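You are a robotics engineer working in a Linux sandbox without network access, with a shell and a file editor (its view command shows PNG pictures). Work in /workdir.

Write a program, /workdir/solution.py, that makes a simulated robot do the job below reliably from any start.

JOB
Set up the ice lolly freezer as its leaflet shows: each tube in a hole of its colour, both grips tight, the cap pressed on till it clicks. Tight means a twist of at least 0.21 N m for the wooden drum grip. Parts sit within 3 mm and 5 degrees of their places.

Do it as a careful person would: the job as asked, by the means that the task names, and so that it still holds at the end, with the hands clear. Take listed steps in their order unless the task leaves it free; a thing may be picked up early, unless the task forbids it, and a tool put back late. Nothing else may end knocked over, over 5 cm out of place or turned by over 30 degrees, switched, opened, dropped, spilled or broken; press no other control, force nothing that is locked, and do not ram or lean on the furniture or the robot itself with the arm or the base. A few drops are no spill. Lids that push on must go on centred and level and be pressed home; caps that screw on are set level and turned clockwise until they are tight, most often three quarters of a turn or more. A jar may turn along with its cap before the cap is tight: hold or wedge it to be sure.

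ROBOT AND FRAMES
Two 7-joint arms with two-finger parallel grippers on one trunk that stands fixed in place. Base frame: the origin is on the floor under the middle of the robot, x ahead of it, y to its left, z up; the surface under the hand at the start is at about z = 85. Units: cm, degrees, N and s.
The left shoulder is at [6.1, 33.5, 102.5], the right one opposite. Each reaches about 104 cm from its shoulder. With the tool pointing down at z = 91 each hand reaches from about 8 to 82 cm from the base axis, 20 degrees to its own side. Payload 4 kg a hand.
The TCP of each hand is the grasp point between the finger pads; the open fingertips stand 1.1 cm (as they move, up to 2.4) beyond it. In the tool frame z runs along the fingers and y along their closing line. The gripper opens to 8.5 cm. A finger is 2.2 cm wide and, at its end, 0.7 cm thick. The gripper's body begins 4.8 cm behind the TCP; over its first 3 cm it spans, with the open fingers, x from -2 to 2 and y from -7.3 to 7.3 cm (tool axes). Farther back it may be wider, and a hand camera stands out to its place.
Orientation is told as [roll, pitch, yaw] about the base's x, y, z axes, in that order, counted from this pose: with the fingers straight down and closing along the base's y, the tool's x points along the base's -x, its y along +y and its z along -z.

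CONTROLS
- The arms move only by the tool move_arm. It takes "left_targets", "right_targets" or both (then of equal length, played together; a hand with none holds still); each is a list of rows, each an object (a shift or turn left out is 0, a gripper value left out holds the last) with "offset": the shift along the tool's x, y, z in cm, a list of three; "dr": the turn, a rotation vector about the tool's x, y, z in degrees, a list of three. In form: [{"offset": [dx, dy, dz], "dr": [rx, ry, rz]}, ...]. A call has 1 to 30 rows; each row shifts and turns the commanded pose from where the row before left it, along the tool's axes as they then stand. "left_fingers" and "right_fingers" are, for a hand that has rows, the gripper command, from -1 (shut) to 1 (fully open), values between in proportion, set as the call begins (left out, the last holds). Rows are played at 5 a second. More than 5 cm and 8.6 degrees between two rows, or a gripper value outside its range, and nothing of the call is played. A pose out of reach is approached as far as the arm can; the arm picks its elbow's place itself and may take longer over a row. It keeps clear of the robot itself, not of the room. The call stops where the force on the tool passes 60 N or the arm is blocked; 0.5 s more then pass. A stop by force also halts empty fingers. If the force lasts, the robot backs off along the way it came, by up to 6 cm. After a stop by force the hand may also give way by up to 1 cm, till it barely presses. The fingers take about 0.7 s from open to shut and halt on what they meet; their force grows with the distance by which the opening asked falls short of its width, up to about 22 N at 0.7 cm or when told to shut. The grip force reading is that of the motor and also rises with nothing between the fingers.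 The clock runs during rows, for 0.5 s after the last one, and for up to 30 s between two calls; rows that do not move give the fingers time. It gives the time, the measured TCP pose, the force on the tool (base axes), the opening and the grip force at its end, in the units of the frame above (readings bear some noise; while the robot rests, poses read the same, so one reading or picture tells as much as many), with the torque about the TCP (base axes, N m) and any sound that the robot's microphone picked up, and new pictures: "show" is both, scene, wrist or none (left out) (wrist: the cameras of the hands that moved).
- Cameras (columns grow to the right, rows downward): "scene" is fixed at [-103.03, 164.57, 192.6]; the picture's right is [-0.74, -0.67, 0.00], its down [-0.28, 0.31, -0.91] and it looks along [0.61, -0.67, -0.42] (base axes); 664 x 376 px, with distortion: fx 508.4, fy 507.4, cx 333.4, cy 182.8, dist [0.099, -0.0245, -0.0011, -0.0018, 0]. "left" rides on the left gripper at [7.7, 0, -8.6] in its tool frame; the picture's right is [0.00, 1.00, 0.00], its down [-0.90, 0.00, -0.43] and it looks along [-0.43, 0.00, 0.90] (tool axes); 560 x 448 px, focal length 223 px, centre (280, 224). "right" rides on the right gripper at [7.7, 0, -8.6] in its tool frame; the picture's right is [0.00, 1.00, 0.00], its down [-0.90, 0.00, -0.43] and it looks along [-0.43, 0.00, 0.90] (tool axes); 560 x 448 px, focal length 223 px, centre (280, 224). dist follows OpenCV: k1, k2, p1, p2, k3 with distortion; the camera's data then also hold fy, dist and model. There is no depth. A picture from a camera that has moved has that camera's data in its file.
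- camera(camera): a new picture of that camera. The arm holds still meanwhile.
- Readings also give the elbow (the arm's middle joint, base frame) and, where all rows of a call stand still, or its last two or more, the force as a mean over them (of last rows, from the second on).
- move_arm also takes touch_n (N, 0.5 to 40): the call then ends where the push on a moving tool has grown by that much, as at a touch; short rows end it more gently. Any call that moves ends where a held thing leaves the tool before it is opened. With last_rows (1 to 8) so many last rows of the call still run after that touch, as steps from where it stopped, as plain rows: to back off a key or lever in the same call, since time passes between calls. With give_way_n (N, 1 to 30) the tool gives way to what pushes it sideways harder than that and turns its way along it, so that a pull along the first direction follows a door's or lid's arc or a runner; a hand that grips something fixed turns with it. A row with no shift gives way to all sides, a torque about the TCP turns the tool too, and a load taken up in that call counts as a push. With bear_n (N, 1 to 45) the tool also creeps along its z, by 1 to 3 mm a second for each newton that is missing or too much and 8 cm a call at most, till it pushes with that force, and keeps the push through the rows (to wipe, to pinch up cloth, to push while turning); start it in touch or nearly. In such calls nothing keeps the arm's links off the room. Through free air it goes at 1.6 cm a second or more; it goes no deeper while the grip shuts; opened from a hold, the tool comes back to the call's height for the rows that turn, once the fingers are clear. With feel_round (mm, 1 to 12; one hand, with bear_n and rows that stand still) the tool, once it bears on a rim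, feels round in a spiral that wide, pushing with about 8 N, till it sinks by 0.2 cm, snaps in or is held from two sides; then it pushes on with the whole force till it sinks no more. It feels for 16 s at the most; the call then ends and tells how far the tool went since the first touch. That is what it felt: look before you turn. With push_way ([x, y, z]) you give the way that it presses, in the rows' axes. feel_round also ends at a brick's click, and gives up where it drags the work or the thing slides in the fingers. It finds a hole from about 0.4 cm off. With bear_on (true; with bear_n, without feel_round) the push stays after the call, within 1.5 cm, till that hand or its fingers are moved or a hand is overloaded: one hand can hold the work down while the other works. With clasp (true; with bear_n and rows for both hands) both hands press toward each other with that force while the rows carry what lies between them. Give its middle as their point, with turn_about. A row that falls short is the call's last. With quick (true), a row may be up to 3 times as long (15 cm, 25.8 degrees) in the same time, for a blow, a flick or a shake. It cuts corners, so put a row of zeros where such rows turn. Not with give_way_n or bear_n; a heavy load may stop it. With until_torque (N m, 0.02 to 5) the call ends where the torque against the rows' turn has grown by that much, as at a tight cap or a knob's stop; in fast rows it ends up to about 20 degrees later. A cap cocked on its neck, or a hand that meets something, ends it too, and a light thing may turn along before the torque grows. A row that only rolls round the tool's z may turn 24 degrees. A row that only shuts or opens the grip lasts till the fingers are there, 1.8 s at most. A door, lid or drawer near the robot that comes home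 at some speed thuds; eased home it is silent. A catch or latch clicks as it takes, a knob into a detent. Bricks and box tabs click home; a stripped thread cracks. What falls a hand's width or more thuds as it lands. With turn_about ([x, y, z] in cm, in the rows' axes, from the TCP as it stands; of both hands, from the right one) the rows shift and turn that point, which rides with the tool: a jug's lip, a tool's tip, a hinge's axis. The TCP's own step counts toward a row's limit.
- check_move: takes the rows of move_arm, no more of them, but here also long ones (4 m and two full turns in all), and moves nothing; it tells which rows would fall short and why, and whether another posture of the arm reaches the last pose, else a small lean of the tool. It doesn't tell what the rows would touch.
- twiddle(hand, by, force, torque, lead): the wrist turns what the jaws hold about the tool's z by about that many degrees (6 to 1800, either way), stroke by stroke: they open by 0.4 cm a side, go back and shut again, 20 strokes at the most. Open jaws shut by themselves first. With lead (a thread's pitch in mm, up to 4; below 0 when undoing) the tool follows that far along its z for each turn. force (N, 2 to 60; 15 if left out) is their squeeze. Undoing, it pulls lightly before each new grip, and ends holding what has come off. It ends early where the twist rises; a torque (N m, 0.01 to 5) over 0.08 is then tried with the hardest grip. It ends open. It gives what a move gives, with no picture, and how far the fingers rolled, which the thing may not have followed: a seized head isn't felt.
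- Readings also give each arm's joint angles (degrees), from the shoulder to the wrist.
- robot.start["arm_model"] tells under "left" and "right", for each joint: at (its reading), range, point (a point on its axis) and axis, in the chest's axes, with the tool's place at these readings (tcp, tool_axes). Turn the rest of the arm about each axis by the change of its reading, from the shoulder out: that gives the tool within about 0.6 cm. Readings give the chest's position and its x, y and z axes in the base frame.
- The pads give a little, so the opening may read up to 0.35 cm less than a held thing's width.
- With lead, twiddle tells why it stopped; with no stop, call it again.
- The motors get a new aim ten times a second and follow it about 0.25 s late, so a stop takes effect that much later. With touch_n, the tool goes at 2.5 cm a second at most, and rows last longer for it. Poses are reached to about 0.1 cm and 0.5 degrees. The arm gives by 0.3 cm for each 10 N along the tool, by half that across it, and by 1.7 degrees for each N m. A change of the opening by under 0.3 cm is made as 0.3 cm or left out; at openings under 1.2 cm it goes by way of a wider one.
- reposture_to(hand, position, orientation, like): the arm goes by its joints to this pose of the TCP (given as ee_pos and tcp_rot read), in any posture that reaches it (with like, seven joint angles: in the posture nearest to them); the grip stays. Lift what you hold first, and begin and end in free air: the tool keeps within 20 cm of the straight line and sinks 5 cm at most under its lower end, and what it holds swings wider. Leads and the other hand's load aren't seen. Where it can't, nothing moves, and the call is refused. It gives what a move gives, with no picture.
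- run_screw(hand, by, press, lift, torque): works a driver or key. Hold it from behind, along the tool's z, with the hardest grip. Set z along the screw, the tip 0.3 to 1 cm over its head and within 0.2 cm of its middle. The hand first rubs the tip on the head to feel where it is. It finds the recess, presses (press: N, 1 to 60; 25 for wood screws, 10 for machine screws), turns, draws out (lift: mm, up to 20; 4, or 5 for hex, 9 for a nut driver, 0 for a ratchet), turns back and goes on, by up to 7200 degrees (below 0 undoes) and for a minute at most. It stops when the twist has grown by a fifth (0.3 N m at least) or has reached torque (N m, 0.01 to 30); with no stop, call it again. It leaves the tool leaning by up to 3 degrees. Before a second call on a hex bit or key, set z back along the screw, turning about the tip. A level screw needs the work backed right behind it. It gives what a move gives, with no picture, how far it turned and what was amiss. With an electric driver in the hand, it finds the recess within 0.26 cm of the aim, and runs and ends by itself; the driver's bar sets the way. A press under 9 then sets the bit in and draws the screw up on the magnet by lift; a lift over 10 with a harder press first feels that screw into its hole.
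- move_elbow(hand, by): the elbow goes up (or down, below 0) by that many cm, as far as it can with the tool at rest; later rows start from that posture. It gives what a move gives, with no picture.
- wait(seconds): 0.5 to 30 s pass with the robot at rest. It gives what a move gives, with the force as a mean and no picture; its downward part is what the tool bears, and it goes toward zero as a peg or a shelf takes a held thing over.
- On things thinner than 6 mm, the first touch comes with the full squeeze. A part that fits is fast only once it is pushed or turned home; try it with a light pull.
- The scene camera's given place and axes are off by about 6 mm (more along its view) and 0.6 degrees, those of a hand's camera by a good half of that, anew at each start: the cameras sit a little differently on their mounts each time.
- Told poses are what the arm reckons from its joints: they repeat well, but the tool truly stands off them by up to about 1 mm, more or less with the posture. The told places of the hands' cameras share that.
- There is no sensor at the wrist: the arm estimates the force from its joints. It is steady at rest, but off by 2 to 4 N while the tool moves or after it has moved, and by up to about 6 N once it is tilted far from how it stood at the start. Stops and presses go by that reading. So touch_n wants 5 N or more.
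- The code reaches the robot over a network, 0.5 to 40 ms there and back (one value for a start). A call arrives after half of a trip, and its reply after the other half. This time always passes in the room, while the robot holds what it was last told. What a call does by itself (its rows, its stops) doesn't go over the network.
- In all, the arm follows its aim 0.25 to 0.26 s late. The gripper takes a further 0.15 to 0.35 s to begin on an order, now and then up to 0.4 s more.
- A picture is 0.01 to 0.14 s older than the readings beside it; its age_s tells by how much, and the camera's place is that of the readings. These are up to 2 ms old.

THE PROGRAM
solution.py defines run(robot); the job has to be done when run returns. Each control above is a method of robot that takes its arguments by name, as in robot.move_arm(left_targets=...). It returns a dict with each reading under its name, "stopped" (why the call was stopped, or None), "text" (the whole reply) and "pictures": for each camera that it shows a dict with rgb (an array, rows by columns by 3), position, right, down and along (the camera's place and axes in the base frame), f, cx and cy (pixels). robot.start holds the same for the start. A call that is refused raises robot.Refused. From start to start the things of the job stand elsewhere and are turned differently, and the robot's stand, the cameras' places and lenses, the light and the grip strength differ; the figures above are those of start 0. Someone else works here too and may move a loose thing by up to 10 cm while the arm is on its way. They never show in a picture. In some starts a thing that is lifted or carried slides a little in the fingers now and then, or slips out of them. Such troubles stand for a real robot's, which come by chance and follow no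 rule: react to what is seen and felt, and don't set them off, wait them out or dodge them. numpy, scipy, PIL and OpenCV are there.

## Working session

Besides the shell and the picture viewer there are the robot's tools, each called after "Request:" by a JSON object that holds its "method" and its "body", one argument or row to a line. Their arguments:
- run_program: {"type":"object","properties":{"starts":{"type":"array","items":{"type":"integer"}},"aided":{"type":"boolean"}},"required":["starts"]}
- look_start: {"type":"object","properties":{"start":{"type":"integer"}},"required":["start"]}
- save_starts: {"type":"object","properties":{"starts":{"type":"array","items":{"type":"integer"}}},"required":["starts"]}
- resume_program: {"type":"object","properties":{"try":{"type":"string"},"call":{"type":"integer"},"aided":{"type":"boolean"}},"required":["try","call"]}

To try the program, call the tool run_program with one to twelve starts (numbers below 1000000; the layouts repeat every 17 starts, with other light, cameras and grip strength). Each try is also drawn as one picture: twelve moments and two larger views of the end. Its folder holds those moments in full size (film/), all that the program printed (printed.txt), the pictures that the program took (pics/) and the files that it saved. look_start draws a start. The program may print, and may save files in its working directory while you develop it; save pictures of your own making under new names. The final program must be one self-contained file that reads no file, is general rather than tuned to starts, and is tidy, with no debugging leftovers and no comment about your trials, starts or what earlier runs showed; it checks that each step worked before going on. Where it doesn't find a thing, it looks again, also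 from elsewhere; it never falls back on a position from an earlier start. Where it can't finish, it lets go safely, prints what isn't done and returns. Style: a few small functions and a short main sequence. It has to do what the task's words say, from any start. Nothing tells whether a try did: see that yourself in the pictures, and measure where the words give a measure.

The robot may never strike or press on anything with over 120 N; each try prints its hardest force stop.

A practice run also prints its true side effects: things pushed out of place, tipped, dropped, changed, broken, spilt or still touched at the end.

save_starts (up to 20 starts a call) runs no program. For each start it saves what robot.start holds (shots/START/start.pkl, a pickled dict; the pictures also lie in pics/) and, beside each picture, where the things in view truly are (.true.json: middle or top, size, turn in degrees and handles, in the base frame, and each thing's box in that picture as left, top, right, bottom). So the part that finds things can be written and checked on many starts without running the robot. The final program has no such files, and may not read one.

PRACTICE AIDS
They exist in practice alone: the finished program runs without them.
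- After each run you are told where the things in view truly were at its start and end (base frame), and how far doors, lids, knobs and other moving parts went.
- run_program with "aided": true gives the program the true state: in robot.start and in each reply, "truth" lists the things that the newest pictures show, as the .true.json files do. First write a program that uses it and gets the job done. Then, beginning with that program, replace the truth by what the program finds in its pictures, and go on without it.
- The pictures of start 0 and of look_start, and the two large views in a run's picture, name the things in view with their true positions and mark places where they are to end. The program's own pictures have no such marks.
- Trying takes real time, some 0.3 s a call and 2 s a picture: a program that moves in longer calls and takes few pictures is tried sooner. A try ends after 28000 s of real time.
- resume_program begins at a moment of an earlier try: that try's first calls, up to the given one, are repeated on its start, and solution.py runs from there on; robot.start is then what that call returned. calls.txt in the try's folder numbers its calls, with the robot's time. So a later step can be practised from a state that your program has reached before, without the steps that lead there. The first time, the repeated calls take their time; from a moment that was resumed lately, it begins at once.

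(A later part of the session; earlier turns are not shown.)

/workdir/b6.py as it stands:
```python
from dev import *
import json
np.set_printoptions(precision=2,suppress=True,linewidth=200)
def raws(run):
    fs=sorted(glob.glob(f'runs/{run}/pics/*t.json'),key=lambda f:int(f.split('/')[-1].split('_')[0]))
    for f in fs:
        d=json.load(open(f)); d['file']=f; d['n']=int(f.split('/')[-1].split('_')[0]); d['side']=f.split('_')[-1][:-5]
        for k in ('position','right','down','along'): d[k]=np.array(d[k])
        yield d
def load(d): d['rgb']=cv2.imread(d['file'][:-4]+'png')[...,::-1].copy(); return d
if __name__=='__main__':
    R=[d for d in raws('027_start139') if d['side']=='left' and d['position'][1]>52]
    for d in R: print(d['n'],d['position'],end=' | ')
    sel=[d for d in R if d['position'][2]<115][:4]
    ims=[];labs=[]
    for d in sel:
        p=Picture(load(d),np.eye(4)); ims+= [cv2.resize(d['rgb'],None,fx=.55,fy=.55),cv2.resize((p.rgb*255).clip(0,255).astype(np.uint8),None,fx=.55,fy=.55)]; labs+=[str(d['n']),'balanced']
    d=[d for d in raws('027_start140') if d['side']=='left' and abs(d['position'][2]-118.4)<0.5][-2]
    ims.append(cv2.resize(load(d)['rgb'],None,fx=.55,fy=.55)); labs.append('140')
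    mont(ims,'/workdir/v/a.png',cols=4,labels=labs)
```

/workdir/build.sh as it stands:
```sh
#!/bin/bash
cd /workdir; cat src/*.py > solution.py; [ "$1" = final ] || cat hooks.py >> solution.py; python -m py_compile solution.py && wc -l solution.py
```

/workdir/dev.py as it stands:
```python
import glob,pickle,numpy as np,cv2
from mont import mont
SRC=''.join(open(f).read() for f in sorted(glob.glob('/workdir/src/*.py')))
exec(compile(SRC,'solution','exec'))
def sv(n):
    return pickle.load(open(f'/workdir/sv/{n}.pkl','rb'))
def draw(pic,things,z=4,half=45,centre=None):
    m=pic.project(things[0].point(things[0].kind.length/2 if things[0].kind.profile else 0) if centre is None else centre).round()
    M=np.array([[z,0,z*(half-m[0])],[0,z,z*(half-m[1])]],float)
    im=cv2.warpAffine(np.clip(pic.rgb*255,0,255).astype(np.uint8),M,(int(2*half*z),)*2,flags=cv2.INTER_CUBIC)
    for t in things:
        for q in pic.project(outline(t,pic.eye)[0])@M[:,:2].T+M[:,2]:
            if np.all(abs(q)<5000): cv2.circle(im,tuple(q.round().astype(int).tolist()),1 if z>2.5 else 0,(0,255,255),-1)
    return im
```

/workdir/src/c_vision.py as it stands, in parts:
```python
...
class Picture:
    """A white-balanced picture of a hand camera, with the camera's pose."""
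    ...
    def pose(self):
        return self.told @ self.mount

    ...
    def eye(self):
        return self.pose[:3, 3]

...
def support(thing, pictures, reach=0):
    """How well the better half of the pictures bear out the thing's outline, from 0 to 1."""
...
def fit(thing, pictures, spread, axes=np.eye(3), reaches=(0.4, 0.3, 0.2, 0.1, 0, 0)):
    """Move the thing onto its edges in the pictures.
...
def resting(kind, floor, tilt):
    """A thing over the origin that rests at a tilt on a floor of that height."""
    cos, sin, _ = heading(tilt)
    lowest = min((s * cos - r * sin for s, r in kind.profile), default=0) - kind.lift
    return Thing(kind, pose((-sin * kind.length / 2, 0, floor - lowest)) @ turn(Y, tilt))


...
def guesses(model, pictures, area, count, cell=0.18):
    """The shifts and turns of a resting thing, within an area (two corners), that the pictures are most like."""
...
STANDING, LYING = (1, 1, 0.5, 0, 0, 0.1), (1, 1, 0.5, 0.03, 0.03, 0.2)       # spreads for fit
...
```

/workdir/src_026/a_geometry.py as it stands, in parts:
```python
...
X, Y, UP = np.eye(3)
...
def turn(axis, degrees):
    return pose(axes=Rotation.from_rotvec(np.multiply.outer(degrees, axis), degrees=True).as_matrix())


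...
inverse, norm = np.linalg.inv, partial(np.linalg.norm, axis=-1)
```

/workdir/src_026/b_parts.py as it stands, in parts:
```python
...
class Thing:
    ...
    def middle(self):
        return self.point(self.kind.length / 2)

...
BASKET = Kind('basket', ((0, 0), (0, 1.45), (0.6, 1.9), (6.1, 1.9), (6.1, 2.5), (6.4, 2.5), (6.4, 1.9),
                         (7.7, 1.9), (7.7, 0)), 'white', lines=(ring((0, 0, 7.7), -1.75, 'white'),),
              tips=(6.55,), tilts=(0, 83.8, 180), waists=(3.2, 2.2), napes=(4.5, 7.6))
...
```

View /workdir/v/a.png

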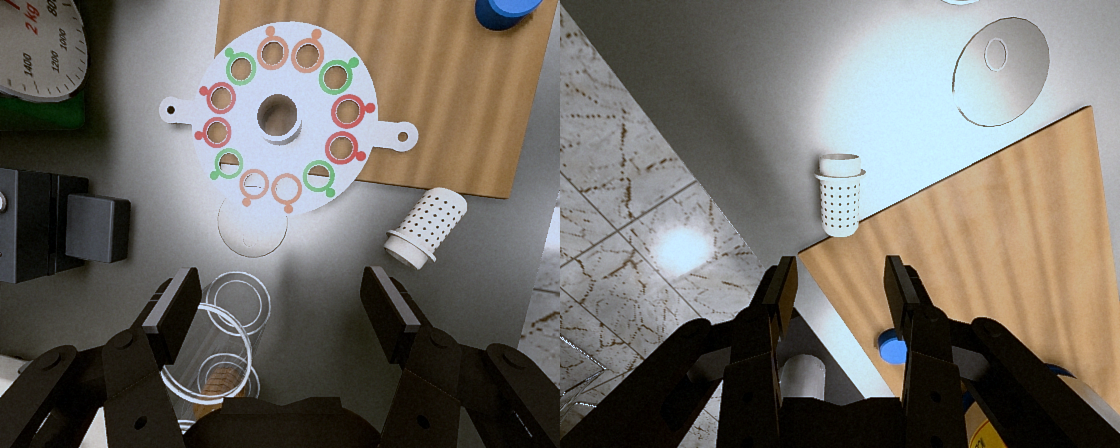

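```bash
cd /workdir; export OMP_NUM_THREADS=1; cat > b11.py <<'E'
from b6 import *
def pics(run,side,upto):
    casts=[]; return {d['n']:Picture(load(d),np.eye(4),8.5,casts) for d in raws(run) if d['side']==side and 0<d['n']<=upto}
def surveys(P):
    ns=[n for n in P if 123<P[n].told[2,3]<125 and P[n].told[2,2]<-0.7]; G=[]
    for n in ns:
        if G and n-G[-1][-1]<8: G[-1].append(n)
        else: G.append([n])
    return [g for g in G if len(g)>=6]
if __name__=='__main__':
  for run,upto in (('027_start139',600),('026_start122',300)):
    P=pics(run,'left',upto)
    for ns in surveys(P):
        ps=[P[n] for n in ns]; print(run,ns[0],len(ns))
        for k,fl,tilt in [(BASKET,85,83.8),(BASKET,85.8,83.8),(BASKET,85.4,90),(BASKET,85.4,105)]:
            G=guesses(resting(k,fl,tilt),ps,[(10,24),(68,78)],80)
            for i,g in enumerate(G):
                if norm((g.middle-(33.3,66.2,0))[:2])<1.5:
                    fl_=pose(g.middle)@turn(UP,180)@pose(-g.middle)@g.pose; r=[]
                    for st in (g,replace(g,pose=fl_)):
                        t=fit(st,ps,LYING); r.append((round(float(support(st,ps,0.3)),2),round(float(t.score),2),t.pose[:3,2].round(2).tolist(),round(float(t.middle[2]-st.middle[2]),1)))
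                    print('   ',fl,tilt,'rank',i,round(float(g.score),3),'top',round(float(G[0].score),3),r); break
            else: print('   ',fl,tilt,'none')
E
python b11.py
```

```text
027_start139 9 6
    85 83.8 rank 6 0.104 top 0.13 [(0.4, 0.57, [0.47, 0.88, 0.08], 0.5), (0.29, 0.28, [-0.39, -0.92, 0.08], 0.4)]
    85.8 83.8 rank 7 0.105 top 0.138 [(0.51, 0.57, [0.47, 0.88, 0.08], -0.3), (0.3, 0.35, [-0.47, -0.88, 0.02], -0.1)]
    85.4 90 rank 7 0.101 top 0.16 [(0.44, 0.56, [0.47, 0.88, 0.07], -0.1), (0.29, 0.41, [-0.47, -0.88, -0.08], 0.0)]
    85.4 105 rank 6 0.104 top 0.154 [(0.33, 0.4, [0.43, 0.9, -0.12], -0.3), (0.34, 0.39, [-0.48, -0.86, -0.17], -0.6)]
027_start139 180 6
    85 83.8 rank 3 0.117 top 0.118 [(0.46, 0.56, [0.47, 0.88, 0.1], 0.5), (0.34, 0.38, [-0.46, -0.89, 0.04], 0.6)]
    85.8 83.8 rank 4 0.109 top 0.12 [(0.52, 0.56, [0.47, 0.88, 0.1], -0.3), (0.33, 0.39, [-0.46, -0.89, 0.03], -0.1)]
    85.4 90 rank 6 0.1 top 0.135 [(0.46, 0.56, [0.46, 0.89, 0.06], -0.2), (0.31, 0.42, [-0.48, -0.88, -0.07], 0.0)]
    85.4 105 rank 2 0.114 top 0.12 [(0.36, 0.34, [0.42, 0.89, -0.18], -0.3), (0.31, 0.38, [-0.5, -0.85, -0.19], -0.7)]
027_start139 329 9
    85 83.8 rank 5 0.097 top 0.102 [(0.27, 0.36, [0.34, 0.94, 0.01], 0.2), (0.26, 0.3, [-0.29, -0.95, 0.14], 0.1)]
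    85.8 83.8 rank 2 0.085 top 0.099 [(0.49, 0.56, [0.48, 0.87, 0.1], -0.3), (0.31, 0.37, [-0.47, -0.88, -0.03], -0.1)]
    85.4 90 rank 5 0.083 top 0.121 [(0.52, 0.55, [0.47, 0.88, 0.08], -0.2), (0.33, 0.39, [-0.49, -0.87, -0.09], 0.0)]
    85.4 105 rank 2 0.096 top 0.105 [(0.32, 0.36, [0.44, 0.89, -0.13], -0.3), (0.3, 0.38, [-0.49, -0.85, -0.19], -0.6)]
027_start139 421 11
    85 83.8 rank 0 0.098 top 0.098 [(0.39, 0.5, [0.48, 0.88, 0.08], 0.5), (0.26, 0.27, [-0.45, -0.89, 0.09], 0.1)]
    85.8 83.8 rank 0 0.092 top 0.092 [(0.46, 0.5, [0.48, 0.88, 0.08], -0.3), (0.31, 0.33, [-0.48, -0.88, 0.0], -0.2)]
    85.4 90 rank 1 0.09 top 0.1 [(0.45, 0.49, [0.48, 0.88, 0.07], -0.1), (0.29, 0.33, [-0.48, -0.87, -0.09], -0.1)]
    85.4 105 rank 0 0.1 top 0.1 [(0.3, 0.33, [0.45, 0.89, -0.11], -0.4), (0.27, 0.36, [-0.49, -0.85, -0.19], -0.7)]
027_start139 553 11
    85 83.8 rank 0 0.084 top 0.084 [(0.4, 0.48, [0.48, 0.87, 0.09], 0.5), (0.33, 0.3, [-0.46, -0.89, 0.03], 0.4)]
    85.8 83.8 rank 0 0.088 top 0.088 [(0.47, 0.49, [0.48, 0.87, 0.09], -0.3), (0.28, 0.34, [-0.46, -0.89, -0.01], -0.1)]
    85.4 90 rank 3 0.083 top 0.101 [(0.44, 0.48, [0.48, 0.88, 0.08], -0.2), (0.31, 0.36, [-0.48, -0.87, -0.1], -0.0)]
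    85.4 105 rank 0 0.098 top 0.098 [(0.32, 0.34, [0.43, 0.9, -0.1], -0.4), (0.31, 0.38, [-0.49, -0.85, -0.2], -0.7)]
026_start122 7 6
    85 83.8 rank 5 0.093 top 0.156 [(0.48, 0.5, [0.5, 0.86, 0.13], -0.2), (0.32, 0.31, [-0.46, -0.89, 0.03], -0.1)]
    85.8 83.8 rank 5 0.104 top 0.156 [(0.34, 0.5, [0.5, 0.86, 0.13], -1.0), (0.31, 0.31, [-0.46, -0.89, 0.05], -0.3)]
    85.4 90 rank 5 0.097 top 0.189 [(0.36, 0.48, [0.49, 0.87, 0.07], -0.9), (0.35, 0.35, [-0.48, -0.88, -0.05], -0.6)]
    85.4 105 rank 5 0.11 top 0.166 [(0.27, 0.34, [0.4, 0.9, -0.18], -0.8), (0.25, 0.3, [-0.5, -0.84, -0.23], -1.1)]
026_start122 182 6
    85 83.8 rank 4 0.108 top 0.128 [(0.57, 0.53, [0.5, 0.86, 0.13], -0.2), (0.34, 0.31, [-0.43, -0.9, 0.06], -0.1)]
    85.8 83.8 rank 4 0.107 top 0.139 [(0.37, 0.53, [0.5, 0.86, 0.13], -1.0), (0.36, 0.36, [-0.44, -0.9, 0.06], -0.4)]
    85.4 90 rank 4 0.097 top 0.157 [(0.39, 0.52, [0.48, 0.88, 0.06], -0.8), (0.39, 0.38, [-0.45, -0.89, -0.01], -0.6)]
    85.4 105 rank 2 0.118 top 0.13 [(0.28, 0.42, [0.38, 0.91, -0.17], -0.9), (0.24, 0.37, [-0.51, -0.83, -0.22], -1.4)]
```

```bash
cd /workdir; ./build.sh; rm -rf src_028; cp -r src src_028
```

```text
1549 solution.py
```

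Request:
{"method": "run_program", "body": {
  "starts": [139,315,253,288,282,302,311,215,281,255,257,287]
}}

```text
start 139: the program ran to its end; ended at 1369 s after 735 calls; force stops 0; side effects: none; picture: runs/034_start139/film.png
truly, at the start (base frame, cm): ice lolly drum middle [41.0, 22.1, 92.9], turned -90.0 degrees; tube plate middle [49.6, 57.0, 86.9], turned -1.0 degrees; red lolly tube middle [29.0, 1.7, 91.3], turned -90.0 degrees; green lolly tube middle [34.0, 1.7, 91.3], turned -90.0 degrees; orange lolly tube middle [39.0, 1.7, 91.3], turned -90.0 degrees; orange lolly tube middle [39.0, -3.3, 91.3], turned -90.0 degrees; green lolly tube middle [34.0, -3.3, 91.3], turned -90.0 degrees; red lolly tube middle [29.0, -3.3, 91.3], turned -90.0 degrees; red lolly tube middle [29.0, -8.3, 91.3], turned -90.0 degrees; green lolly tube middle [34.0, -8.3, 91.3], turned -90.0 degrees; orange lolly tube middle [53.0, -8.3, 91.3], turned 16.0 degrees; orange lolly tube middle [50.8, -13.9, 91.3], turned -82.0 degrees; green lolly tube middle [34.0, -13.3, 91.3], turned -90.0 degrees; red lolly tube middle [29.0, -13.3, 91.3], turned -90.0 degrees; salt basket middle [33.3, 66.2, 87.3], turned -25.0 degrees; yellow stick cup middle [56.2, -14.2, 91.3], turned -80.0 degrees
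truly, at the end (base frame, cm): ice lolly drum middle [41.0, 22.2, 92.9], turned -90.0 degrees; tube plate middle [41.5, 22.1, 99.4], turned 90.0 degrees; red lolly tube middle [43.5, 15.1, 95.6], turned 134.0 degrees; green lolly tube middle [36.5, 16.9, 95.6], turned 77.0 degrees; orange lolly tube middle [48.6, 20.2, 95.6], turned -146.0 degrees; orange lolly tube middle [48.6, 24.0, 95.6], turned -4.0 degrees; green lolly tube middle [36.3, 27.3, 95.6], turned 58.0 degrees; red lolly tube middle [43.5, 29.1, 95.6], turned -45.0 degrees; red lolly tube middle [39.7, 29.2, 95.6], turned -29.0 degrees; green lolly tube middle [46.5, 17.0, 95.6], turned -162.0 degrees; orange lolly tube middle [34.4, 23.9, 95.6], turned 118.0 degrees; orange lolly tube middle [34.5, 20.4, 95.6], turned 60.0 degrees; green lolly tube middle [46.8, 27.4, 95.6], turned 62.0 degrees; red lolly tube middle [39.6, 15.1, 95.6], turned -105.0 degrees; salt basket middle [41.4, 22.2, 98.4], turned -80.0 degrees; yellow stick cup middle [32.7, 13.4, 95.7], turned 177.0 degrees
                                                                                                                                                                                                                                                                                                                                                                                                                                                                                                                                                                                                                                                                                                                                                                                                                                                                                                                                                                                                                                                                                                                                                                                                                                                                                                                                                                                 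                                                                                                                                                                                                                                                                                                                                                                                                                                                                                                                                                                                                                                                                                                                                                                                                                                                                                                                                                                                                                                                                                                                                                                                                       
END 1369.0

start 315: the program ran to its end; ended at 1352 s after 731 calls; force stops 0; side effects: none; picture: runs/034_start315/film.png
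truly, at the start (base frame, cm): ice lolly drum middle [34.9, 28.0, 92.9], turned -90.0 degrees; tube plate middle [40.5, 56.0, 86.9], turned -90.0 degrees; red lolly tube middle [23.0, 7.5, 91.3], turned -90.0 degrees; green lolly tube middle [37.6, -1.9, 91.3], turned -90.0 degrees; orange lolly tube middle [33.0, 7.5, 91.3], turned -90.0 degrees; orange lolly tube middle [33.0, 2.5, 91.3], turned -90.0 degrees; green lolly tube middle [28.0, 2.5, 91.3], turned -90.0 degrees; red lolly tube middle [46.0, -11.0, 91.3], turned -167.0 degrees; red lolly tube middle [47.4, -4.2, 91.3], turned -20.0 degrees; green lolly tube middle [28.0, -2.5, 91.3], turned -90.0 degrees; orange lolly tube middle [38.9, 2.8, 91.3], turned 159.0 degrees; orange lolly tube middle [38.7, -17.5, 86.3], turned -16.0 degrees; green lolly tube middle [28.0, -7.5, 91.3], turned -90.0 degrees; red lolly tube middle [27.5, -13.2, 90.5], turned -61.0 degrees; salt basket middle [20.7, 66.8, 89.6], turned -95.0 degrees; yellow stick cup middle [41.0, -7.0, 91.3], turned -90.0 degrees
truly, at the end (base frame, cm): ice lolly drum middle [34.9, 28.0, 92.9], turned -90.0 degrees; tube plate middle [35.6, 28.0, 99.4], turned 90.0 degrees; red lolly tube middle [37.4, 21.0, 95.6], turned 172.0 degrees; green lolly tube middle [30.5, 22.8, 95.6], turned -23.0 degrees; orange lolly tube middle [28.5, 29.9, 95.6], turned 89.0 degrees; green lolly tube middle [30.6, 33.1, 95.6], turned 101.0 degrees; red lolly tube middle [33.7, 21.0, 95.6], turned -127.0 degrees; red lolly tube middle [33.7, 35.0, 95.6], turned 67.0 degrees; orange lolly tube middle [42.5, 26.0, 95.6], turned -174.0 degrees; orange lolly tube middle [28.6, 26.0, 95.6], turned 167.0 degrees; green lolly tube middle [40.6, 22.8, 95.6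], turned -163.0 degrees; salt basket middle [35.7, 27.9, 98.4], turned -173.0 degrees; yellow stick cup middle [26.8, 19.1, 95.7], turned 110.0 degrees; wooden drum grip middle [35.5, 15.0, 102.5], turned -52.0 degrees; blue basket cap middle [35.7, 27.9, 101.8], turned 1.0 degrees; empty cookie can middle [47.0, 84.0, 90.0], turned 90.0 degrees
                                                                                                                                                                                                                                                                                                                                                                                                                                                                                                                                                                                                                                                                                                                                                                                                                                                                                                                                                                                                                                                                                                                                                                                                                                                                                                                                                                                                                                                                                                                                                                                                                                                                                                                                                                                                                                                                                                                                                                                                                                                                                                                                   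                                                                                                                                                                                                                                                                                                                                                                                                                                                     
END 1351.8

start 253: the program ran to its end; ended at 1487 s after 782 calls; force stops 0; side effects: none; picture: runs/034_start253/film.png
truly, at the start (base frame, cm): ice lolly drum middle [44.9, 23.0, 92.9], turned -90.0 degrees; tube plate middle [50.5, 51.0, 86.9], turned -90.0 degrees; red lolly tube middle [48.6, 4.0, 91.3], turned -80.0 degrees; green lolly tube middle [38.0, 2.5, 91.3], turned -90.0 degrees; orange lolly tube middle [43.0, 2.5, 91.3], turned -90.0 degrees; orange lolly tube middle [43.0, -2.5, 91.3], turned -90.0 degrees; green lolly tube middle [38.0, -2.5, 91.3], turned -90.0 degrees; red lolly tube middle [50.4, -7.9, 91.3], turned -52.0 degrees; red lolly tube middle [43.9, -18.2, 90.5], turned -37.0 degrees; green lolly tube middle [38.0, -7.5, 91.3], turned -90.0 degrees; orange lolly tube middle [57.0, -14.3, 91.3], turned 138.0 degrees; orange lolly tube middle [43.0, -12.5, 91.3], turned -90.0 degrees; green lolly tube middle [38.0, -12.5, 91.3], turned -90.0 degrees; red lolly tube middle [37.2, -18.3, 90.5], turned 90.0 degrees; salt basket middle [33.7, 55.0, 89.6], turned -90.0 degrees; yellow stick cup middle [49.3, -15.3, 91.3], turned 91.0 degrees
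truly, at the end (base frame, cm): ice lolly drum middle [44.9, 23.0, 92.9], turned -90.0 degrees; tube plate middle [45.5, 23.0, 99.4], turned -90.0 degrees; red lolly tube middle [47.4, 16.0, 95.6], turned 42.0 degrees; green lolly tube middle [40.5, 17.7, 95.6], turned 59.0 degrees; orange lolly tube middle [52.4, 21.0, 95.6], turned -151.0 degrees; orange lolly tube middle [52.5, 25.0, 95.6], turned -176.0 degrees; green lolly tube middle [40.5, 28.1, 95.6], turned 61.0 degrees; red lolly tube middle [43.7, 30.0, 95.6], turned 20.0 degrees; red lolly tube middle [43.7, 15.8, 95.6], turned 15.0 degrees; green lolly tube middle [50.5, 17.8, 95.6], turned -179.0 degrees; orange lolly tube middle [38.6, 21.1, 95.6], turned 114.0 degrees; orange lolly tube middle [38.5, 24.9, 95.6], turned 4.0 degrees; green lolly tube middle [50.8, 28.1, 95.6], turned 63.0 degrees; red lolly tube middle [47.4, 29.9, 95.6], turned 135.0 degrees; salt basket middle [45.4, 23.0, 98.4], turned -159.0 degrees; yellow stick cup middle [36.6, 14.2, 95.7], turned -33.0 degrees
                                                                                                                                                                                                                                                                                                                                                                                                                                                                                                                                                                                                                                                                                                                                                                                                                                                                                                                                                                                                                                                                                                                                                                                                                                                                                                                                                                                  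                                                                                                                                                                                                                                                                                                                                                                                                                                                                                                                                                                                                                                                                                                                                                                                                                                                                                                                                                                                                                                                                                                                                                                                                      
END 1486.8

start 288: the program ran to its end; ended at 1509 s after 783 calls; force stops 0; side effects: none; picture: runs/034_start288/film.png
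truly, at the start (base frame, cm): ice lolly drum middle [34.9, 28.0, 92.9], turned -90.0 degrees; tube plate middle [40.3, 59.5, 86.9], turned -86.0 degrees; red lolly tube middle [21.7, -13.2, 90.5], turned 140.0 degrees; green lolly tube middle [28.0, 7.5, 91.3], turned -90.0 degrees; orange lolly tube middle [33.0, 7.5, 91.3], turned -90.0 degrees; orange lolly tube middle [33.0, 2.5, 91.3], turned -90.0 degrees; green lolly tube middle [28.0, 2.5, 91.3], turned -90.0 degrees; red lolly tube middle [47.2, -9.1, 91.3], turned 139.0 degrees; red lolly tube middle [38.4, 6.4, 91.3], turned 35.0 degrees; green lolly tube middle [28.0, -2.5, 91.3], turned -90.0 degrees; orange lolly tube middle [50.0, -2.1, 91.3], turned 38.0 degrees; orange lolly tube middle [33.0, -7.5, 91.3], turned -90.0 degrees; green lolly tube middle [38.9, -0.9, 91.3], turned 152.0 degrees; red lolly tube middle [23.0, -7.5, 91.3], turned -90.0 degrees; salt basket middle [24.8, 64.2, 89.6], turned -78.0 degrees; yellow stick cup middle [40.8, -11.6, 91.3], turned -51.0 degrees
truly, at the end (base frame, cm): ice lolly drum middle [34.9, 28.0, 92.9], turned -90.0 degrees; tube plate middle [35.5, 28.0, 99.4], turned 90.0 degrees; green lolly tube middle [30.5, 33.3, 95.6], turned 7.0 degrees; orange lolly tube middle [28.5, 30.1, 95.6], turned 90.0 degrees; orange lolly tube middle [42.6, 29.7, 95.6], turned -91.0 degrees; green lolly tube middle [30.4, 22.9, 95.6], turned 59.0 degrees; red lolly tube middle [33.8, 35.1, 95.6], turned -149.0 degrees; red lolly tube middle [33.6, 20.9, 95.6], turned 58.0 degrees; green lolly tube middle [40.9, 33.2, 95.6], turned -23.0 degrees; orange lolly tube middle [28.5, 26.2, 95.6], turned 119.0 degrees; orange lolly tube middle [42.5, 26.0, 95.6], turned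 -62.0 degrees; green lolly tube middle [40.5, 22.8, 95.6], turned 151.0 degrees; red lolly tube middle [37.3, 21.0, 95.6], turned 129.0 degrees; salt basket middle [35.6, 27.9, 98.4], turned 24.0 degrees; yellow stick cup middle [26.6, 19.3, 95.7], turned 162.0 degrees; wooden drum grip middle [35.6, 41.0, 102.5], turned -160.0 degrees
                                                                                                                                                                                                                                                                                                                                                                                                                                                                                                                                                                                                                                                                                                                                                                                                                                                                                                                                                                                                                                                                                                                                                                                                                                                                                                                                                                                                                                                                                                                                                                                                                                                                                                                                                                                                                                                                                                                                                                                                                                                                                                                                             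                                                                                                                                                                                                                                                                                                                                                                                                                                           
END 1509.1

start 282: the program ran to its end; ended at 1391 s after 721 calls; force stops 0; side effects: none; picture: runs/034_start282/film.png
truly, at the start (base frame, cm): ice lolly drum middle [34.9, 18.0, 92.9], turned -90.0 degrees; tube plate middle [40.5, 46.0, 86.9], turned -90.0 degrees; red lolly tube middle [23.4, -27.5, 86.3], turned -169.0 degrees; green lolly tube middle [28.0, -2.5, 91.3], turned -90.0 degrees; orange lolly tube middle [46.8, -12.5, 91.3], turned -88.0 degrees; orange lolly tube middle [49.6, -17.7, 91.3], turned -66.0 degrees; green lolly tube middle [28.0, -7.5, 91.3], turned -90.0 degrees; red lolly tube middle [36.8, -7.4, 91.3], turned 100.0 degrees; red lolly tube middle [23.0, -12.5, 91.3], turned -90.0 degrees; green lolly tube middle [28.0, -12.5, 91.3], turned -90.0 degrees; orange lolly tube middle [33.0, -12.5, 91.3], turned -90.0 degrees; orange lolly tube middle [33.0, -17.5, 91.3], turned -90.0 degrees; green lolly tube middle [37.5, -21.8, 91.3], turned -87.0 degrees; red lolly tube middle [23.0, -17.5, 91.3], turned -90.0 degrees; salt basket middle [25.8, 53.7, 89.6], turned 19.0 degrees; yellow stick cup middle [41.0, -17.0, 91.3], turned -90.0 degrees
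truly, at the end (base frame, cm): ice lolly drum middle [34.9, 18.0, 92.9], turned -90.0 degrees; tube plate middle [35.5, 18.0, 99.4], turned 90.0 degrees; red lolly tube middle [33.7, 10.9, 95.6], turned 60.0 degrees; green lolly tube middle [40.5, 12.7, 95.6], turned -173.0 degrees; orange lolly tube middle [28.6, 20.0, 95.6], turned 1.0 degrees; orange lolly tube middle [28.4, 16.2, 95.6], turned 58.0 degrees; red lolly tube middle [37.4, 11.0, 95.6], turned -23.0 degrees; red lolly tube middle [33.6, 25.0, 95.6], turned -82.0 degrees; green lolly tube middle [30.6, 23.2, 95.6], turned 106.0 degrees; orange lolly tube middle [42.6, 15.9, 95.6], turned -137.0 degrees; orange lolly tube middle [42.6, 19.7, 95.6], turned -5.0 degrees; green lolly tube middle [30.4, 12.7, 95.6], turned 128.0 degrees; salt basket middle [35.5, 17.8, 98.4], turned 117.0 degrees; yellow stick cup middle [26.6, 9.3, 95.7], turned 125.0 degrees; wooden drum grip middle [35.4, 5.0, 102.5], turned 18.0 degrees; wooden drum grip middle [35.5, 31.0, 102.5], turned 159.0 degrees
                                                                                                                                                                                                                                                                                                                                                                                                                                                                                                                                                                                                                                                                                                                                                                                                                                                                                                                                                                                                                                                                                                                                                                                                                                                                                                                                                                                 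                                                                                                                                                                                                                                                                                                                                                                                                                                                                                                                                                                                                                                                                                                                                                                                                                                                                                                                                                                                                                                                                                                                                                                                                       
END 1391.5

start 302: the program ran to its end; ended at 1407 s after 742 calls; force stops 0; side effects: none; picture: runs/034_start302/film.png
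truly, at the start (base frame, cm): ice lolly drum middle [39.9, 13.0, 92.9], turned -90.0 degrees; tube plate middle [45.5, 41.0, 86.9], turned -90.0 degrees; red lolly tube middle [40.1, -32.4, 86.3], turned 17.0 degrees; green lolly tube middle [33.0, -7.5, 91.3], turned -90.0 degrees; orange lolly tube middle [38.0, -7.5, 91.3], turned -90.0 degrees; orange lolly tube middle [38.0, -12.5, 91.3], turned -90.0 degrees; green lolly tube middle [33.0, -12.5, 91.3], turned -90.0 degrees; red lolly tube middle [55.0, -21.0, 91.3], turned 46.0 degrees; red lolly tube middle [35.5, -32.5, 86.3], turned -161.0 degrees; green lolly tube middle [33.0, -17.5, 91.3], turned -90.0 degrees; orange lolly tube middle [38.0, -17.5, 91.3], turned -90.0 degrees; orange lolly tube middle [38.0, -22.5, 91.3], turned -90.0 degrees; green lolly tube middle [44.7, -28.2, 90.5], turned -84.0 degrees; red lolly tube middle [28.0, -22.5, 91.3], turned -90.0 degrees; salt basket middle [30.8, 50.4, 89.6], turned -16.0 degrees; yellow stick cup middle [47.8, -20.5, 91.3], turned 10.0 degrees
truly, at the end (base frame, cm): ice lolly drum middle [39.9, 13.0, 92.9], turned -90.0 degrees; tube plate middle [40.4, 13.0, 99.4], turned -90.0 degrees; red lolly tube middle [38.7, 5.9, 95.6], turned -164.0 degrees; green lolly tube middle [45.5, 7.8, 95.6], turned -113.0 degrees; orange lolly tube middle [47.4, 11.0, 95.6], turned -128.0 degrees; orange lolly tube middle [47.5, 14.9, 95.6], turned -90.0 degrees; green lolly tube middle [45.5, 18.2, 95.6], turned -129.0 degrees; red lolly tube middle [42.4, 6.1, 95.6], turned -12.0 degrees; red lolly tube middle [38.4, 20.0, 95.6], turned 60.0 degrees; green lolly tube middle [35.4, 18.2, 95.6], turned 97.0 degrees; orange lolly tube middle [33.5, 15.0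, 95.6], turned 42.0 degrees; orange lolly tube middle [33.4, 11.1, 95.6], turned 59.0 degrees; green lolly tube middle [35.5, 7.9, 95.6], turned 124.0 degrees; red lolly tube middle [42.3, 19.9, 95.6], turned 5.0 degrees; salt basket middle [40.4, 13.0, 98.4], turned 105.0 degrees; yellow stick cup middle [31.7, 4.2, 95.7], turned -77.0 degrees
                                                                                                                                                                                                                                                                                                                                                                                                                                                                                                                                                                                                                                                                                                                                                                                                                                                                                                                                                                                                                                                                                                                                                                                                                                                                                                                                                                                                                                                                                                                                                                                                                                                                                                                                                                                                                                                                                                                                                                                                                                                                                                                                    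                                                                                                                                                                                                                                                                                                                                                                                                                                                    
END 1406.6

start 311: the program ran to its end; ended at 1414 s after 728 calls; force stops 0; side effects: none; picture: runs/034_start311/film.png
truly, at the start (base frame, cm): ice lolly drum middle [34.9, 18.0, 92.9], turned -90.0 degrees; tube plate middle [40.5, 46.0, 86.9], turned -90.0 degrees; red lolly tube middle [37.9, -2.8, 91.3], turned -22.0 degrees; green lolly tube middle [28.0, -2.5, 91.3], turned -90.0 degrees; orange lolly tube middle [48.1, -16.4, 91.3], turned 86.0 degrees; orange lolly tube middle [33.0, -7.5, 91.3], turned -90.0 degrees; green lolly tube middle [28.0, -7.5, 91.3], turned -90.0 degrees; red lolly tube middle [23.0, -7.5, 91.3], turned -90.0 degrees; red lolly tube middle [23.0, -12.5, 91.3], turned -90.0 degrees; green lolly tube middle [28.0, -12.5, 91.3], turned -90.0 degrees; orange lolly tube middle [33.0, -12.5, 91.3], turned -90.0 degrees; orange lolly tube middle [35.9, -21.4, 91.3], turned 68.0 degrees; green lolly tube middle [24.3, -23.2, 90.5], turned 54.0 degrees; red lolly tube middle [30.1, -21.2, 91.3], turned 35.0 degrees; salt basket middle [23.7, 50.0, 89.6], turned -90.0 degrees; yellow stick cup middle [41.8, -20.0, 91.3], turned 25.0 degrees
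truly, at the end (base frame, cm): ice lolly drum middle [34.9, 18.0, 92.9], turned -90.0 degrees; tube plate middle [35.5, 18.0, 99.4], turned 90.0 degrees; red lolly tube middle [37.4, 11.0, 95.6], turned 167.0 degrees; green lolly tube middle [40.5, 12.8, 95.6], turned -165.0 degrees; orange lolly tube middle [28.4, 16.2, 95.6], turned -143.0 degrees; orange lolly tube middle [42.4, 16.0, 95.6], turned -138.0 degrees; green lolly tube middle [30.4, 23.2, 95.6], turned 64.0 degrees; red lolly tube middle [37.4, 24.9, 95.6], turned -32.0 degrees; red lolly tube middle [33.5, 25.1, 95.6], turned -92.0 degrees; green lolly tube middle [30.3, 12.9, 95.6], turned 77.0 degrees; orange lolly tube middle [42.6, 19.8, 95.6], turned -77.0 degrees; orange lolly tube middle [28.6, 20.0, 95.6], turned 159.0 degrees; green lolly tube middle [40.8, 23.1, 95.6], turned -128.0 degrees; red lolly tube middle [33.7, 11.0, 95.6], turned 164.0 degrees; salt basket middle [35.3, 18.0, 98.4], turned 10.0 degrees; yellow stick cup middle [26.6, 9.3, 95.7], turned -83.0 degrees
                                                                                                                                                                                                                                                                                                                                                                                                                                                                                                                                                                                                                                                                                                                                                                                                                                                                                                                                                                                                                                                                                                                                                                                                                                                                                                                                                                               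                                                                                                                                                                                                                                                                                                                                                                                                                                                                                                                                                                                                                                                                                                                                                                                                                                                                                                                                                                                                                                                                                                                                                                                                         
END 1414.1

start 215: the program ran to its end; ended at 1952 s after 905 calls; force stops 0; side effects: none; picture: runs/034_start215/film.png
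truly, at the start (base frame, cm): ice lolly drum middle [34.9, 23.0, 92.9], turned -90.0 degrees; tube plate middle [40.5, 51.0, 86.9], turned -90.0 degrees; red lolly tube middle [23.0, 2.5, 91.3], turned -90.0 degrees; green lolly tube middle [28.0, 2.5, 91.3], turned -90.0 degrees; orange lolly tube middle [33.0, 2.5, 91.3], turned -90.0 degrees; orange lolly tube middle [47.7, -7.1, 91.3], turned 49.0 degrees; green lolly tube middle [28.0, -2.5, 91.3], turned -90.0 degrees; red lolly tube middle [23.0, -2.5, 91.3], turned -90.0 degrees; red lolly tube middle [49.5, -13.2, 91.3], turned -28.0 degrees; green lolly tube middle [39.1, -22.2, 86.3], turned -154.0 degrees; orange lolly tube middle [33.0, -7.5, 91.3], turned -90.0 degrees; orange lolly tube middle [33.0, -12.5, 91.3], turned -90.0 degrees; green lolly tube middle [42.8, -18.3, 90.5], turned 166.0 degrees; red lolly tube middle [23.0, -12.5, 91.3], turned -90.0 degrees; salt basket middle [25.2, 59.2, 89.6], turned -156.0 degrees; yellow stick cup middle [38.7, -10.5, 91.3], turned 31.0 degrees
truly, at the end (base frame, cm): ice lolly drum middle [34.9, 23.0, 92.9], turned -90.0 degrees; tube plate middle [35.6, 23.0, 99.4], turned 90.0 degrees; red lolly tube middle [23.0, 2.5, 91.3], turned -90.0 degrees; green lolly tube middle [22.9, -7.5, 91.3], turned -148.0 degrees; orange lolly tube middle [27.9, -12.5, 91.3], turned 92.0 degrees; orange lolly tube middle [47.7, -7.1, 91.3], turned 49.0 degrees; green lolly tube middle [28.0, -2.5, 91.3], turned -90.0 degrees; red lolly tube middle [23.0, -2.5, 91.3], turned -90.0 degrees; red lolly tube middle [49.5, -13.2, 91.3], turned -28.0 degrees; green lolly tube middle [39.1, -22.2, 86.3], turned -154.0 degrees; orange lolly tube middle [33.0, -7.5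, 91.3], turned -90.0 degrees; orange lolly tube middle [33.0, -12.5, 91.3], turned -90.0 degrees; green lolly tube middle [42.8, -18.3, 90.5], turned 166.0 degrees; red lolly tube middle [23.0, -12.5, 91.3], turned -90.0 degrees; salt basket middle [25.2, 59.2, 89.6], turned -156.0 degrees; yellow stick cup middle [38.7, -10.5, 91.3], turned 31.0 degrees
                                                                                                                                                                                                                                                                                                                                                                                                                                                                                                                                                                                                                                                                                                                                                                                                                                                                                                                                                                                                                                                                                                                                                                                                                                                                                                                                                                                                                                                                                                                                                                                                                                                                                                                                                                                                                                                                                                                                                                                                                                                                                                                          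                                                                                                                                                                                                                                                                                                                                                                                                                                                              
END 1952.5

start 281: the program ran to its end; ended at 1383 s after 728 calls; force stops 0; side effects: none; picture: runs/034_start281/film.png
truly, at the start (base frame, cm): ice lolly drum middle [34.9, 28.0, 92.9], turned -90.0 degrees; tube plate middle [40.5, 56.0, 86.9], turned -90.0 degrees; red lolly tube middle [23.0, 7.5, 91.3], turned -90.0 degrees; green lolly tube middle [37.6, -1.9, 91.3], turned -90.0 degrees; orange lolly tube middle [33.0, 7.5, 91.3], turned -90.0 degrees; orange lolly tube middle [33.0, 2.5, 91.3], turned -90.0 degrees; green lolly tube middle [28.0, 2.5, 91.3], turned -90.0 degrees; red lolly tube middle [46.0, -11.0, 91.3], turned -167.0 degrees; red lolly tube middle [47.4, -4.2, 91.3], turned -20.0 degrees; green lolly tube middle [28.0, -2.5, 91.3], turned -90.0 degrees; orange lolly tube middle [38.9, 2.8, 91.3], turned 159.0 degrees; orange lolly tube middle [38.7, -17.5, 86.3], turned -16.0 degrees; green lolly tube middle [28.0, -7.5, 91.3], turned -90.0 degrees; red lolly tube middle [27.5, -13.2, 90.5], turned -61.0 degrees; salt basket middle [20.7, 66.8, 89.6], turned -95.0 degrees; yellow stick cup middle [41.0, -7.0, 91.3], turned -90.0 degrees
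truly, at the end (base frame, cm): ice lolly drum middle [34.9, 28.0, 92.9], turned -90.0 degrees; tube plate middle [35.5, 28.1, 99.4], turned 90.0 degrees; red lolly tube middle [37.4, 21.1, 95.6], turned 174.0 degrees; green lolly tube middle [30.5, 22.9, 95.6], turned -23.0 degrees; orange lolly tube middle [28.6, 30.0, 95.6], turned 93.0 degrees; orange lolly tube middle [42.5, 30.1, 95.6], turned 91.0 degrees; green lolly tube middle [30.5, 33.3, 95.6], turned 99.0 degrees; red lolly tube middle [33.7, 21.1, 95.6], turned -113.0 degrees; red lolly tube middle [33.7, 35.2, 95.6], turned 61.0 degrees; orange lolly tube middle [42.5, 26.1, 95.6], turned -177.0 degrees; orange lolly tube middle [28.4, 26.3, 95.6], turned -15.0 degrees; green lolly tube middle [40.5, 22.9, 95.6], turned -174.0 degrees; red lolly tube middle [37.4, 35.0, 95.6], turned -45.0 degrees; salt basket middle [35.6, 28.0, 98.4], turned -8.0 degrees; yellow stick cup middle [26.6, 19.2, 95.7], turned 133.0 degrees; wooden drum grip middle [35.4, 41.0, 102.5], turned -132.0 degrees
                                                                                                                                                                                                                                                                                                                                                                                                                                                                                                                                                                                                                                                                                                                                                                                                                                                                                                                                                                                                                                                                                                                                                                                                                                                                                                                                                                               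                                                                                                                                                                                                                                                                                                                                                                                                                                                                                                                                                                                                                                                                                                                                                                                                                                                                                                                                                                                                                                                                                                                                                                                                         
END 1382.8

start 255: the program ran to its end; ended at 1478 s after 763 calls; force stops 0; side effects: none; picture: runs/034_start255/film.png
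truly, at the start (base frame, cm): ice lolly drum middle [34.9, 18.0, 92.9], turned -90.0 degrees; tube plate middle [40.5, 46.0, 86.9], turned -90.0 degrees; red lolly tube middle [23.0, -2.5, 91.3], turned -90.0 degrees; green lolly tube middle [28.0, -2.5, 91.3], turned -90.0 degrees; orange lolly tube middle [33.0, -2.5, 91.3], turned -90.0 degrees; orange lolly tube middle [45.0, -13.3, 91.3], turned -94.0 degrees; green lolly tube middle [25.9, -23.2, 90.5], turned -41.0 degrees; red lolly tube middle [38.0, -4.2, 91.3], turned -137.0 degrees; red lolly tube middle [42.0, -20.3, 91.3], turned -124.0 degrees; green lolly tube middle [23.0, -12.5, 91.3], turned 73.0 degrees; orange lolly tube middle [33.0, -12.5, 91.3], turned -90.0 degrees; orange lolly tube middle [35.2, -27.5, 86.3], turned 179.0 degrees; green lolly tube middle [28.0, -17.5, 91.3], turned -90.0 degrees; red lolly tube middle [23.0, -17.5, 91.3], turned -90.0 degrees; salt basket middle [24.7, 55.9, 89.6], turned -176.0 degrees; yellow stick cup middle [49.2, -18.9, 91.3], turned 37.0 degrees
truly, at the end (base frame, cm): ice lolly drum middle [34.9, 18.0, 92.9], turned -90.0 degrees; tube plate middle [35.6, 18.0, 99.4], turned 90.0 degrees; red lolly tube middle [37.4, 10.9, 95.6], turned 174.0 degrees; green lolly tube middle [40.6, 12.7, 95.6], turned -83.0 degrees; orange lolly tube middle [42.6, 16.0, 95.6], turned -90.0 degrees; orange lolly tube middle [28.7, 19.9, 95.6], turned 1.0 degrees; green lolly tube middle [30.3, 12.9, 95.6], turned 26.0 degrees; red lolly tube middle [37.5, 24.9, 95.6], turned 144.0 degrees; red lolly tube middle [33.8, 25.0, 95.6], turned -48.0 degrees; green lolly tube middle [40.9, 23.1, 95.6], turned -125.0 degrees; orange lolly tube middle [42.6, 19.8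, 95.6], turned 6.0 degrees; orange lolly tube middle [28.6, 16.1, 95.6], turned 75.0 degrees; green lolly tube middle [30.5, 23.1, 95.6], turned 45.0 degrees; red lolly tube middle [33.6, 10.9, 95.6], turned 103.0 degrees; salt basket middle [35.5, 18.1, 98.4], turned -71.0 degrees; yellow stick cup middle [26.7, 9.2, 95.7], turned -60.0 degrees
                                                                                                                                                                                                                                                                                                                                                                                                                                                                                                                                                                                                                                                                                                                                                                                                                                                                                                                                                                                                                                                                                                                                                                                                                                                                                                                                                                                                                                                                                                                                                                                                                                                                                                                                                                                                                                                                                                                                                                                                                                                                                                                                   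                                                                                                                                                                                                                                                                                                                                                                                                                                                     
END 1477.7

start 257: the program ran to its end; ended at 1403 s after 742 calls; force stops 0; side effects: none; picture: runs/034_start257/film.png
truly, at the start (base frame, cm): ice lolly drum middle [34.9, 13.0, 92.9], turned -90.0 degrees; tube plate middle [41.8, 47.0, 86.9], turned 96.0 degrees; red lolly tube middle [23.0, -7.5, 91.3], turned -90.0 degrees; green lolly tube middle [28.0, -7.5, 91.3], turned -90.0 degrees; orange lolly tube middle [38.7, -7.7, 91.3], turned 58.0 degrees; orange lolly tube middle [37.0, -16.6, 91.3], turned 127.0 degrees; green lolly tube middle [16.8, -30.6, 86.1], turned -57.0 degrees; red lolly tube middle [23.0, -12.5, 91.3], turned -90.0 degrees; red lolly tube middle [23.0, -17.5, 91.3], turned -90.0 degrees; green lolly tube middle [28.0, -17.5, 91.3], turned -90.0 degrees; orange lolly tube middle [50.9, -18.7, 91.3], turned -90.0 degrees; orange lolly tube middle [37.2, -23.4, 91.3], turned -110.0 degrees; green lolly tube middle [28.9, -32.3, 86.3], turned 157.0 degrees; red lolly tube middle [23.0, -22.5, 91.3], turned -90.0 degrees; salt basket middle [23.7, 45.0, 89.6], turned -90.0 degrees; yellow stick cup middle [43.9, -24.2, 91.3], turned -9.0 degrees
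truly, at the end (base frame, cm): ice lolly drum middle [34.9, 13.1, 92.9], turned -90.0 degrees; tube plate middle [35.4, 13.1, 99.4], turned -89.0 degrees; red lolly tube middle [37.4, 20.1, 95.6], turned -1.0 degrees; green lolly tube middle [40.5, 8.0, 95.6], turned -90.0 degrees; orange lolly tube middle [42.4, 11.3, 95.6], turned 17.0 degrees; orange lolly tube middle [42.6, 15.1, 95.6], turned 171.0 degrees; green lolly tube middle [30.5, 8.0, 95.6], turned -149.0 degrees; red lolly tube middle [37.4, 6.3, 95.6], turned 92.0 degrees; red lolly tube middle [33.7, 6.1, 95.6], turned -77.0 degrees; green lolly tube middle [40.4, 18.4, 95.6], turned -88.0 degrees; orange lolly tube middle [28.4, 11.3, 95.6], turned -127.0 degrees; orange lolly tube middle [28.4, 15.1, 95.6], turned 152.0 degrees; green lolly tube middle [30.3, 18.2, 95.6], turned 135.0 degrees; red lolly tube middle [33.5, 20.3, 95.6], turned 3.0 degrees; salt basket middle [35.4, 13.2, 98.4], turned 28.0 degrees; yellow stick cup middle [26.7, 4.2, 95.7], turned -98.0 degrees
                                                                                                                                                                                                                                                                                                                                                                                                                                                                                                                                                                                                                                                                                                                                                                                                                                                                                                                                                                                                                                                                                                                                                                                                                                                                                                                                                                                       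                                                                                                                                                                                                                                                                                                                                                                                                                                                                                                                                                                                                                                                                                                                                                                                                                                                                                                                                                                                                                                                                                                                                                                                                 
END 1402.8

start 287: the program ran to its end; ended at 1331 s after 700 calls; force stops 0; side effects: none; picture: runs/034_start287/film.png
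truly, at the start (base frame, cm): ice lolly drum middle [44.9, 23.0, 92.9], turned -90.0 degrees; tube plate middle [50.5, 51.0, 86.9], turned -90.0 degrees; red lolly tube middle [48.6, 4.0, 91.3], turned -80.0 degrees; green lolly tube middle [38.0, 2.5, 91.3], turned -90.0 degrees; orange lolly tube middle [43.0, 2.5, 91.3], turned -90.0 degrees; orange lolly tube middle [43.0, -2.5, 91.3], turned -90.0 degrees; green lolly tube middle [38.0, -2.5, 91.3], turned -90.0 degrees; red lolly tube middle [50.4, -7.9, 91.3], turned -52.0 degrees; red lolly tube middle [43.9, -18.2, 90.5], turned -37.0 degrees; green lolly tube middle [38.0, -7.5, 91.3], turned -90.0 degrees; orange lolly tube middle [57.0, -14.3, 91.3], turned 138.0 degrees; orange lolly tube middle [43.0, -12.5, 91.3], turned -90.0 degrees; green lolly tube middle [38.0, -12.5, 91.3], turned -90.0 degrees; red lolly tube middle [37.2, -18.3, 90.5], turned 90.0 degrees; salt basket middle [33.7, 55.0, 89.6], turned -90.0 degrees; yellow stick cup middle [49.3, -15.3, 91.3], turned 91.0 degrees
truly, at the end (base frame, cm): ice lolly drum middle [44.9, 23.0, 92.9], turned -90.0 degrees; tube plate middle [45.6, 23.1, 99.4], turned -90.0 degrees; red lolly tube middle [47.5, 16.1, 95.6], turned 79.0 degrees; green lolly tube middle [40.5, 28.3, 95.6], turned 60.0 degrees; orange lolly tube middle [52.5, 21.1, 95.6], turned -125.0 degrees; orange lolly tube middle [52.7, 25.0, 95.6], turned 178.0 degrees; green lolly tube middle [40.6, 17.8, 95.6], turned 65.0 degrees; red lolly tube middle [47.4, 30.0, 95.6], turned 33.0 degrees; red lolly tube middle [43.7, 16.0, 95.6], turned 16.0 degrees; green lolly tube middle [50.6, 17.9, 95.6], turned -149.0 degrees; orange lolly tube middle [38.6, 21.1, 95.6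], turned 98.0 degrees; orange lolly tube middle [38.7, 25.0, 95.6], turned 126.0 degrees; green lolly tube middle [50.9, 28.2, 95.6], turned 77.0 degrees; red lolly tube middle [43.7, 30.1, 95.6], turned -173.0 degrees; salt basket middle [45.6, 23.1, 98.4], turned -160.0 degrees; yellow stick cup middle [36.7, 14.2, 95.7], turned -7.0 degrees
                                                                                                                                                                                                                                                                                                                                                                                                                                                                                                                                                                                                                                                                                                                                                                                                                                                                                                                                                                                                                                                                                                                                                                                                                                                                                                                                                                                                                                                                                                                                                                                                                                                                                                                                                                                                                                                                                                                                                                                                                                                                                                                                     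                                                                                                                                                                                                                                                                                                                                                                                                                                                   
END 1331.2
```

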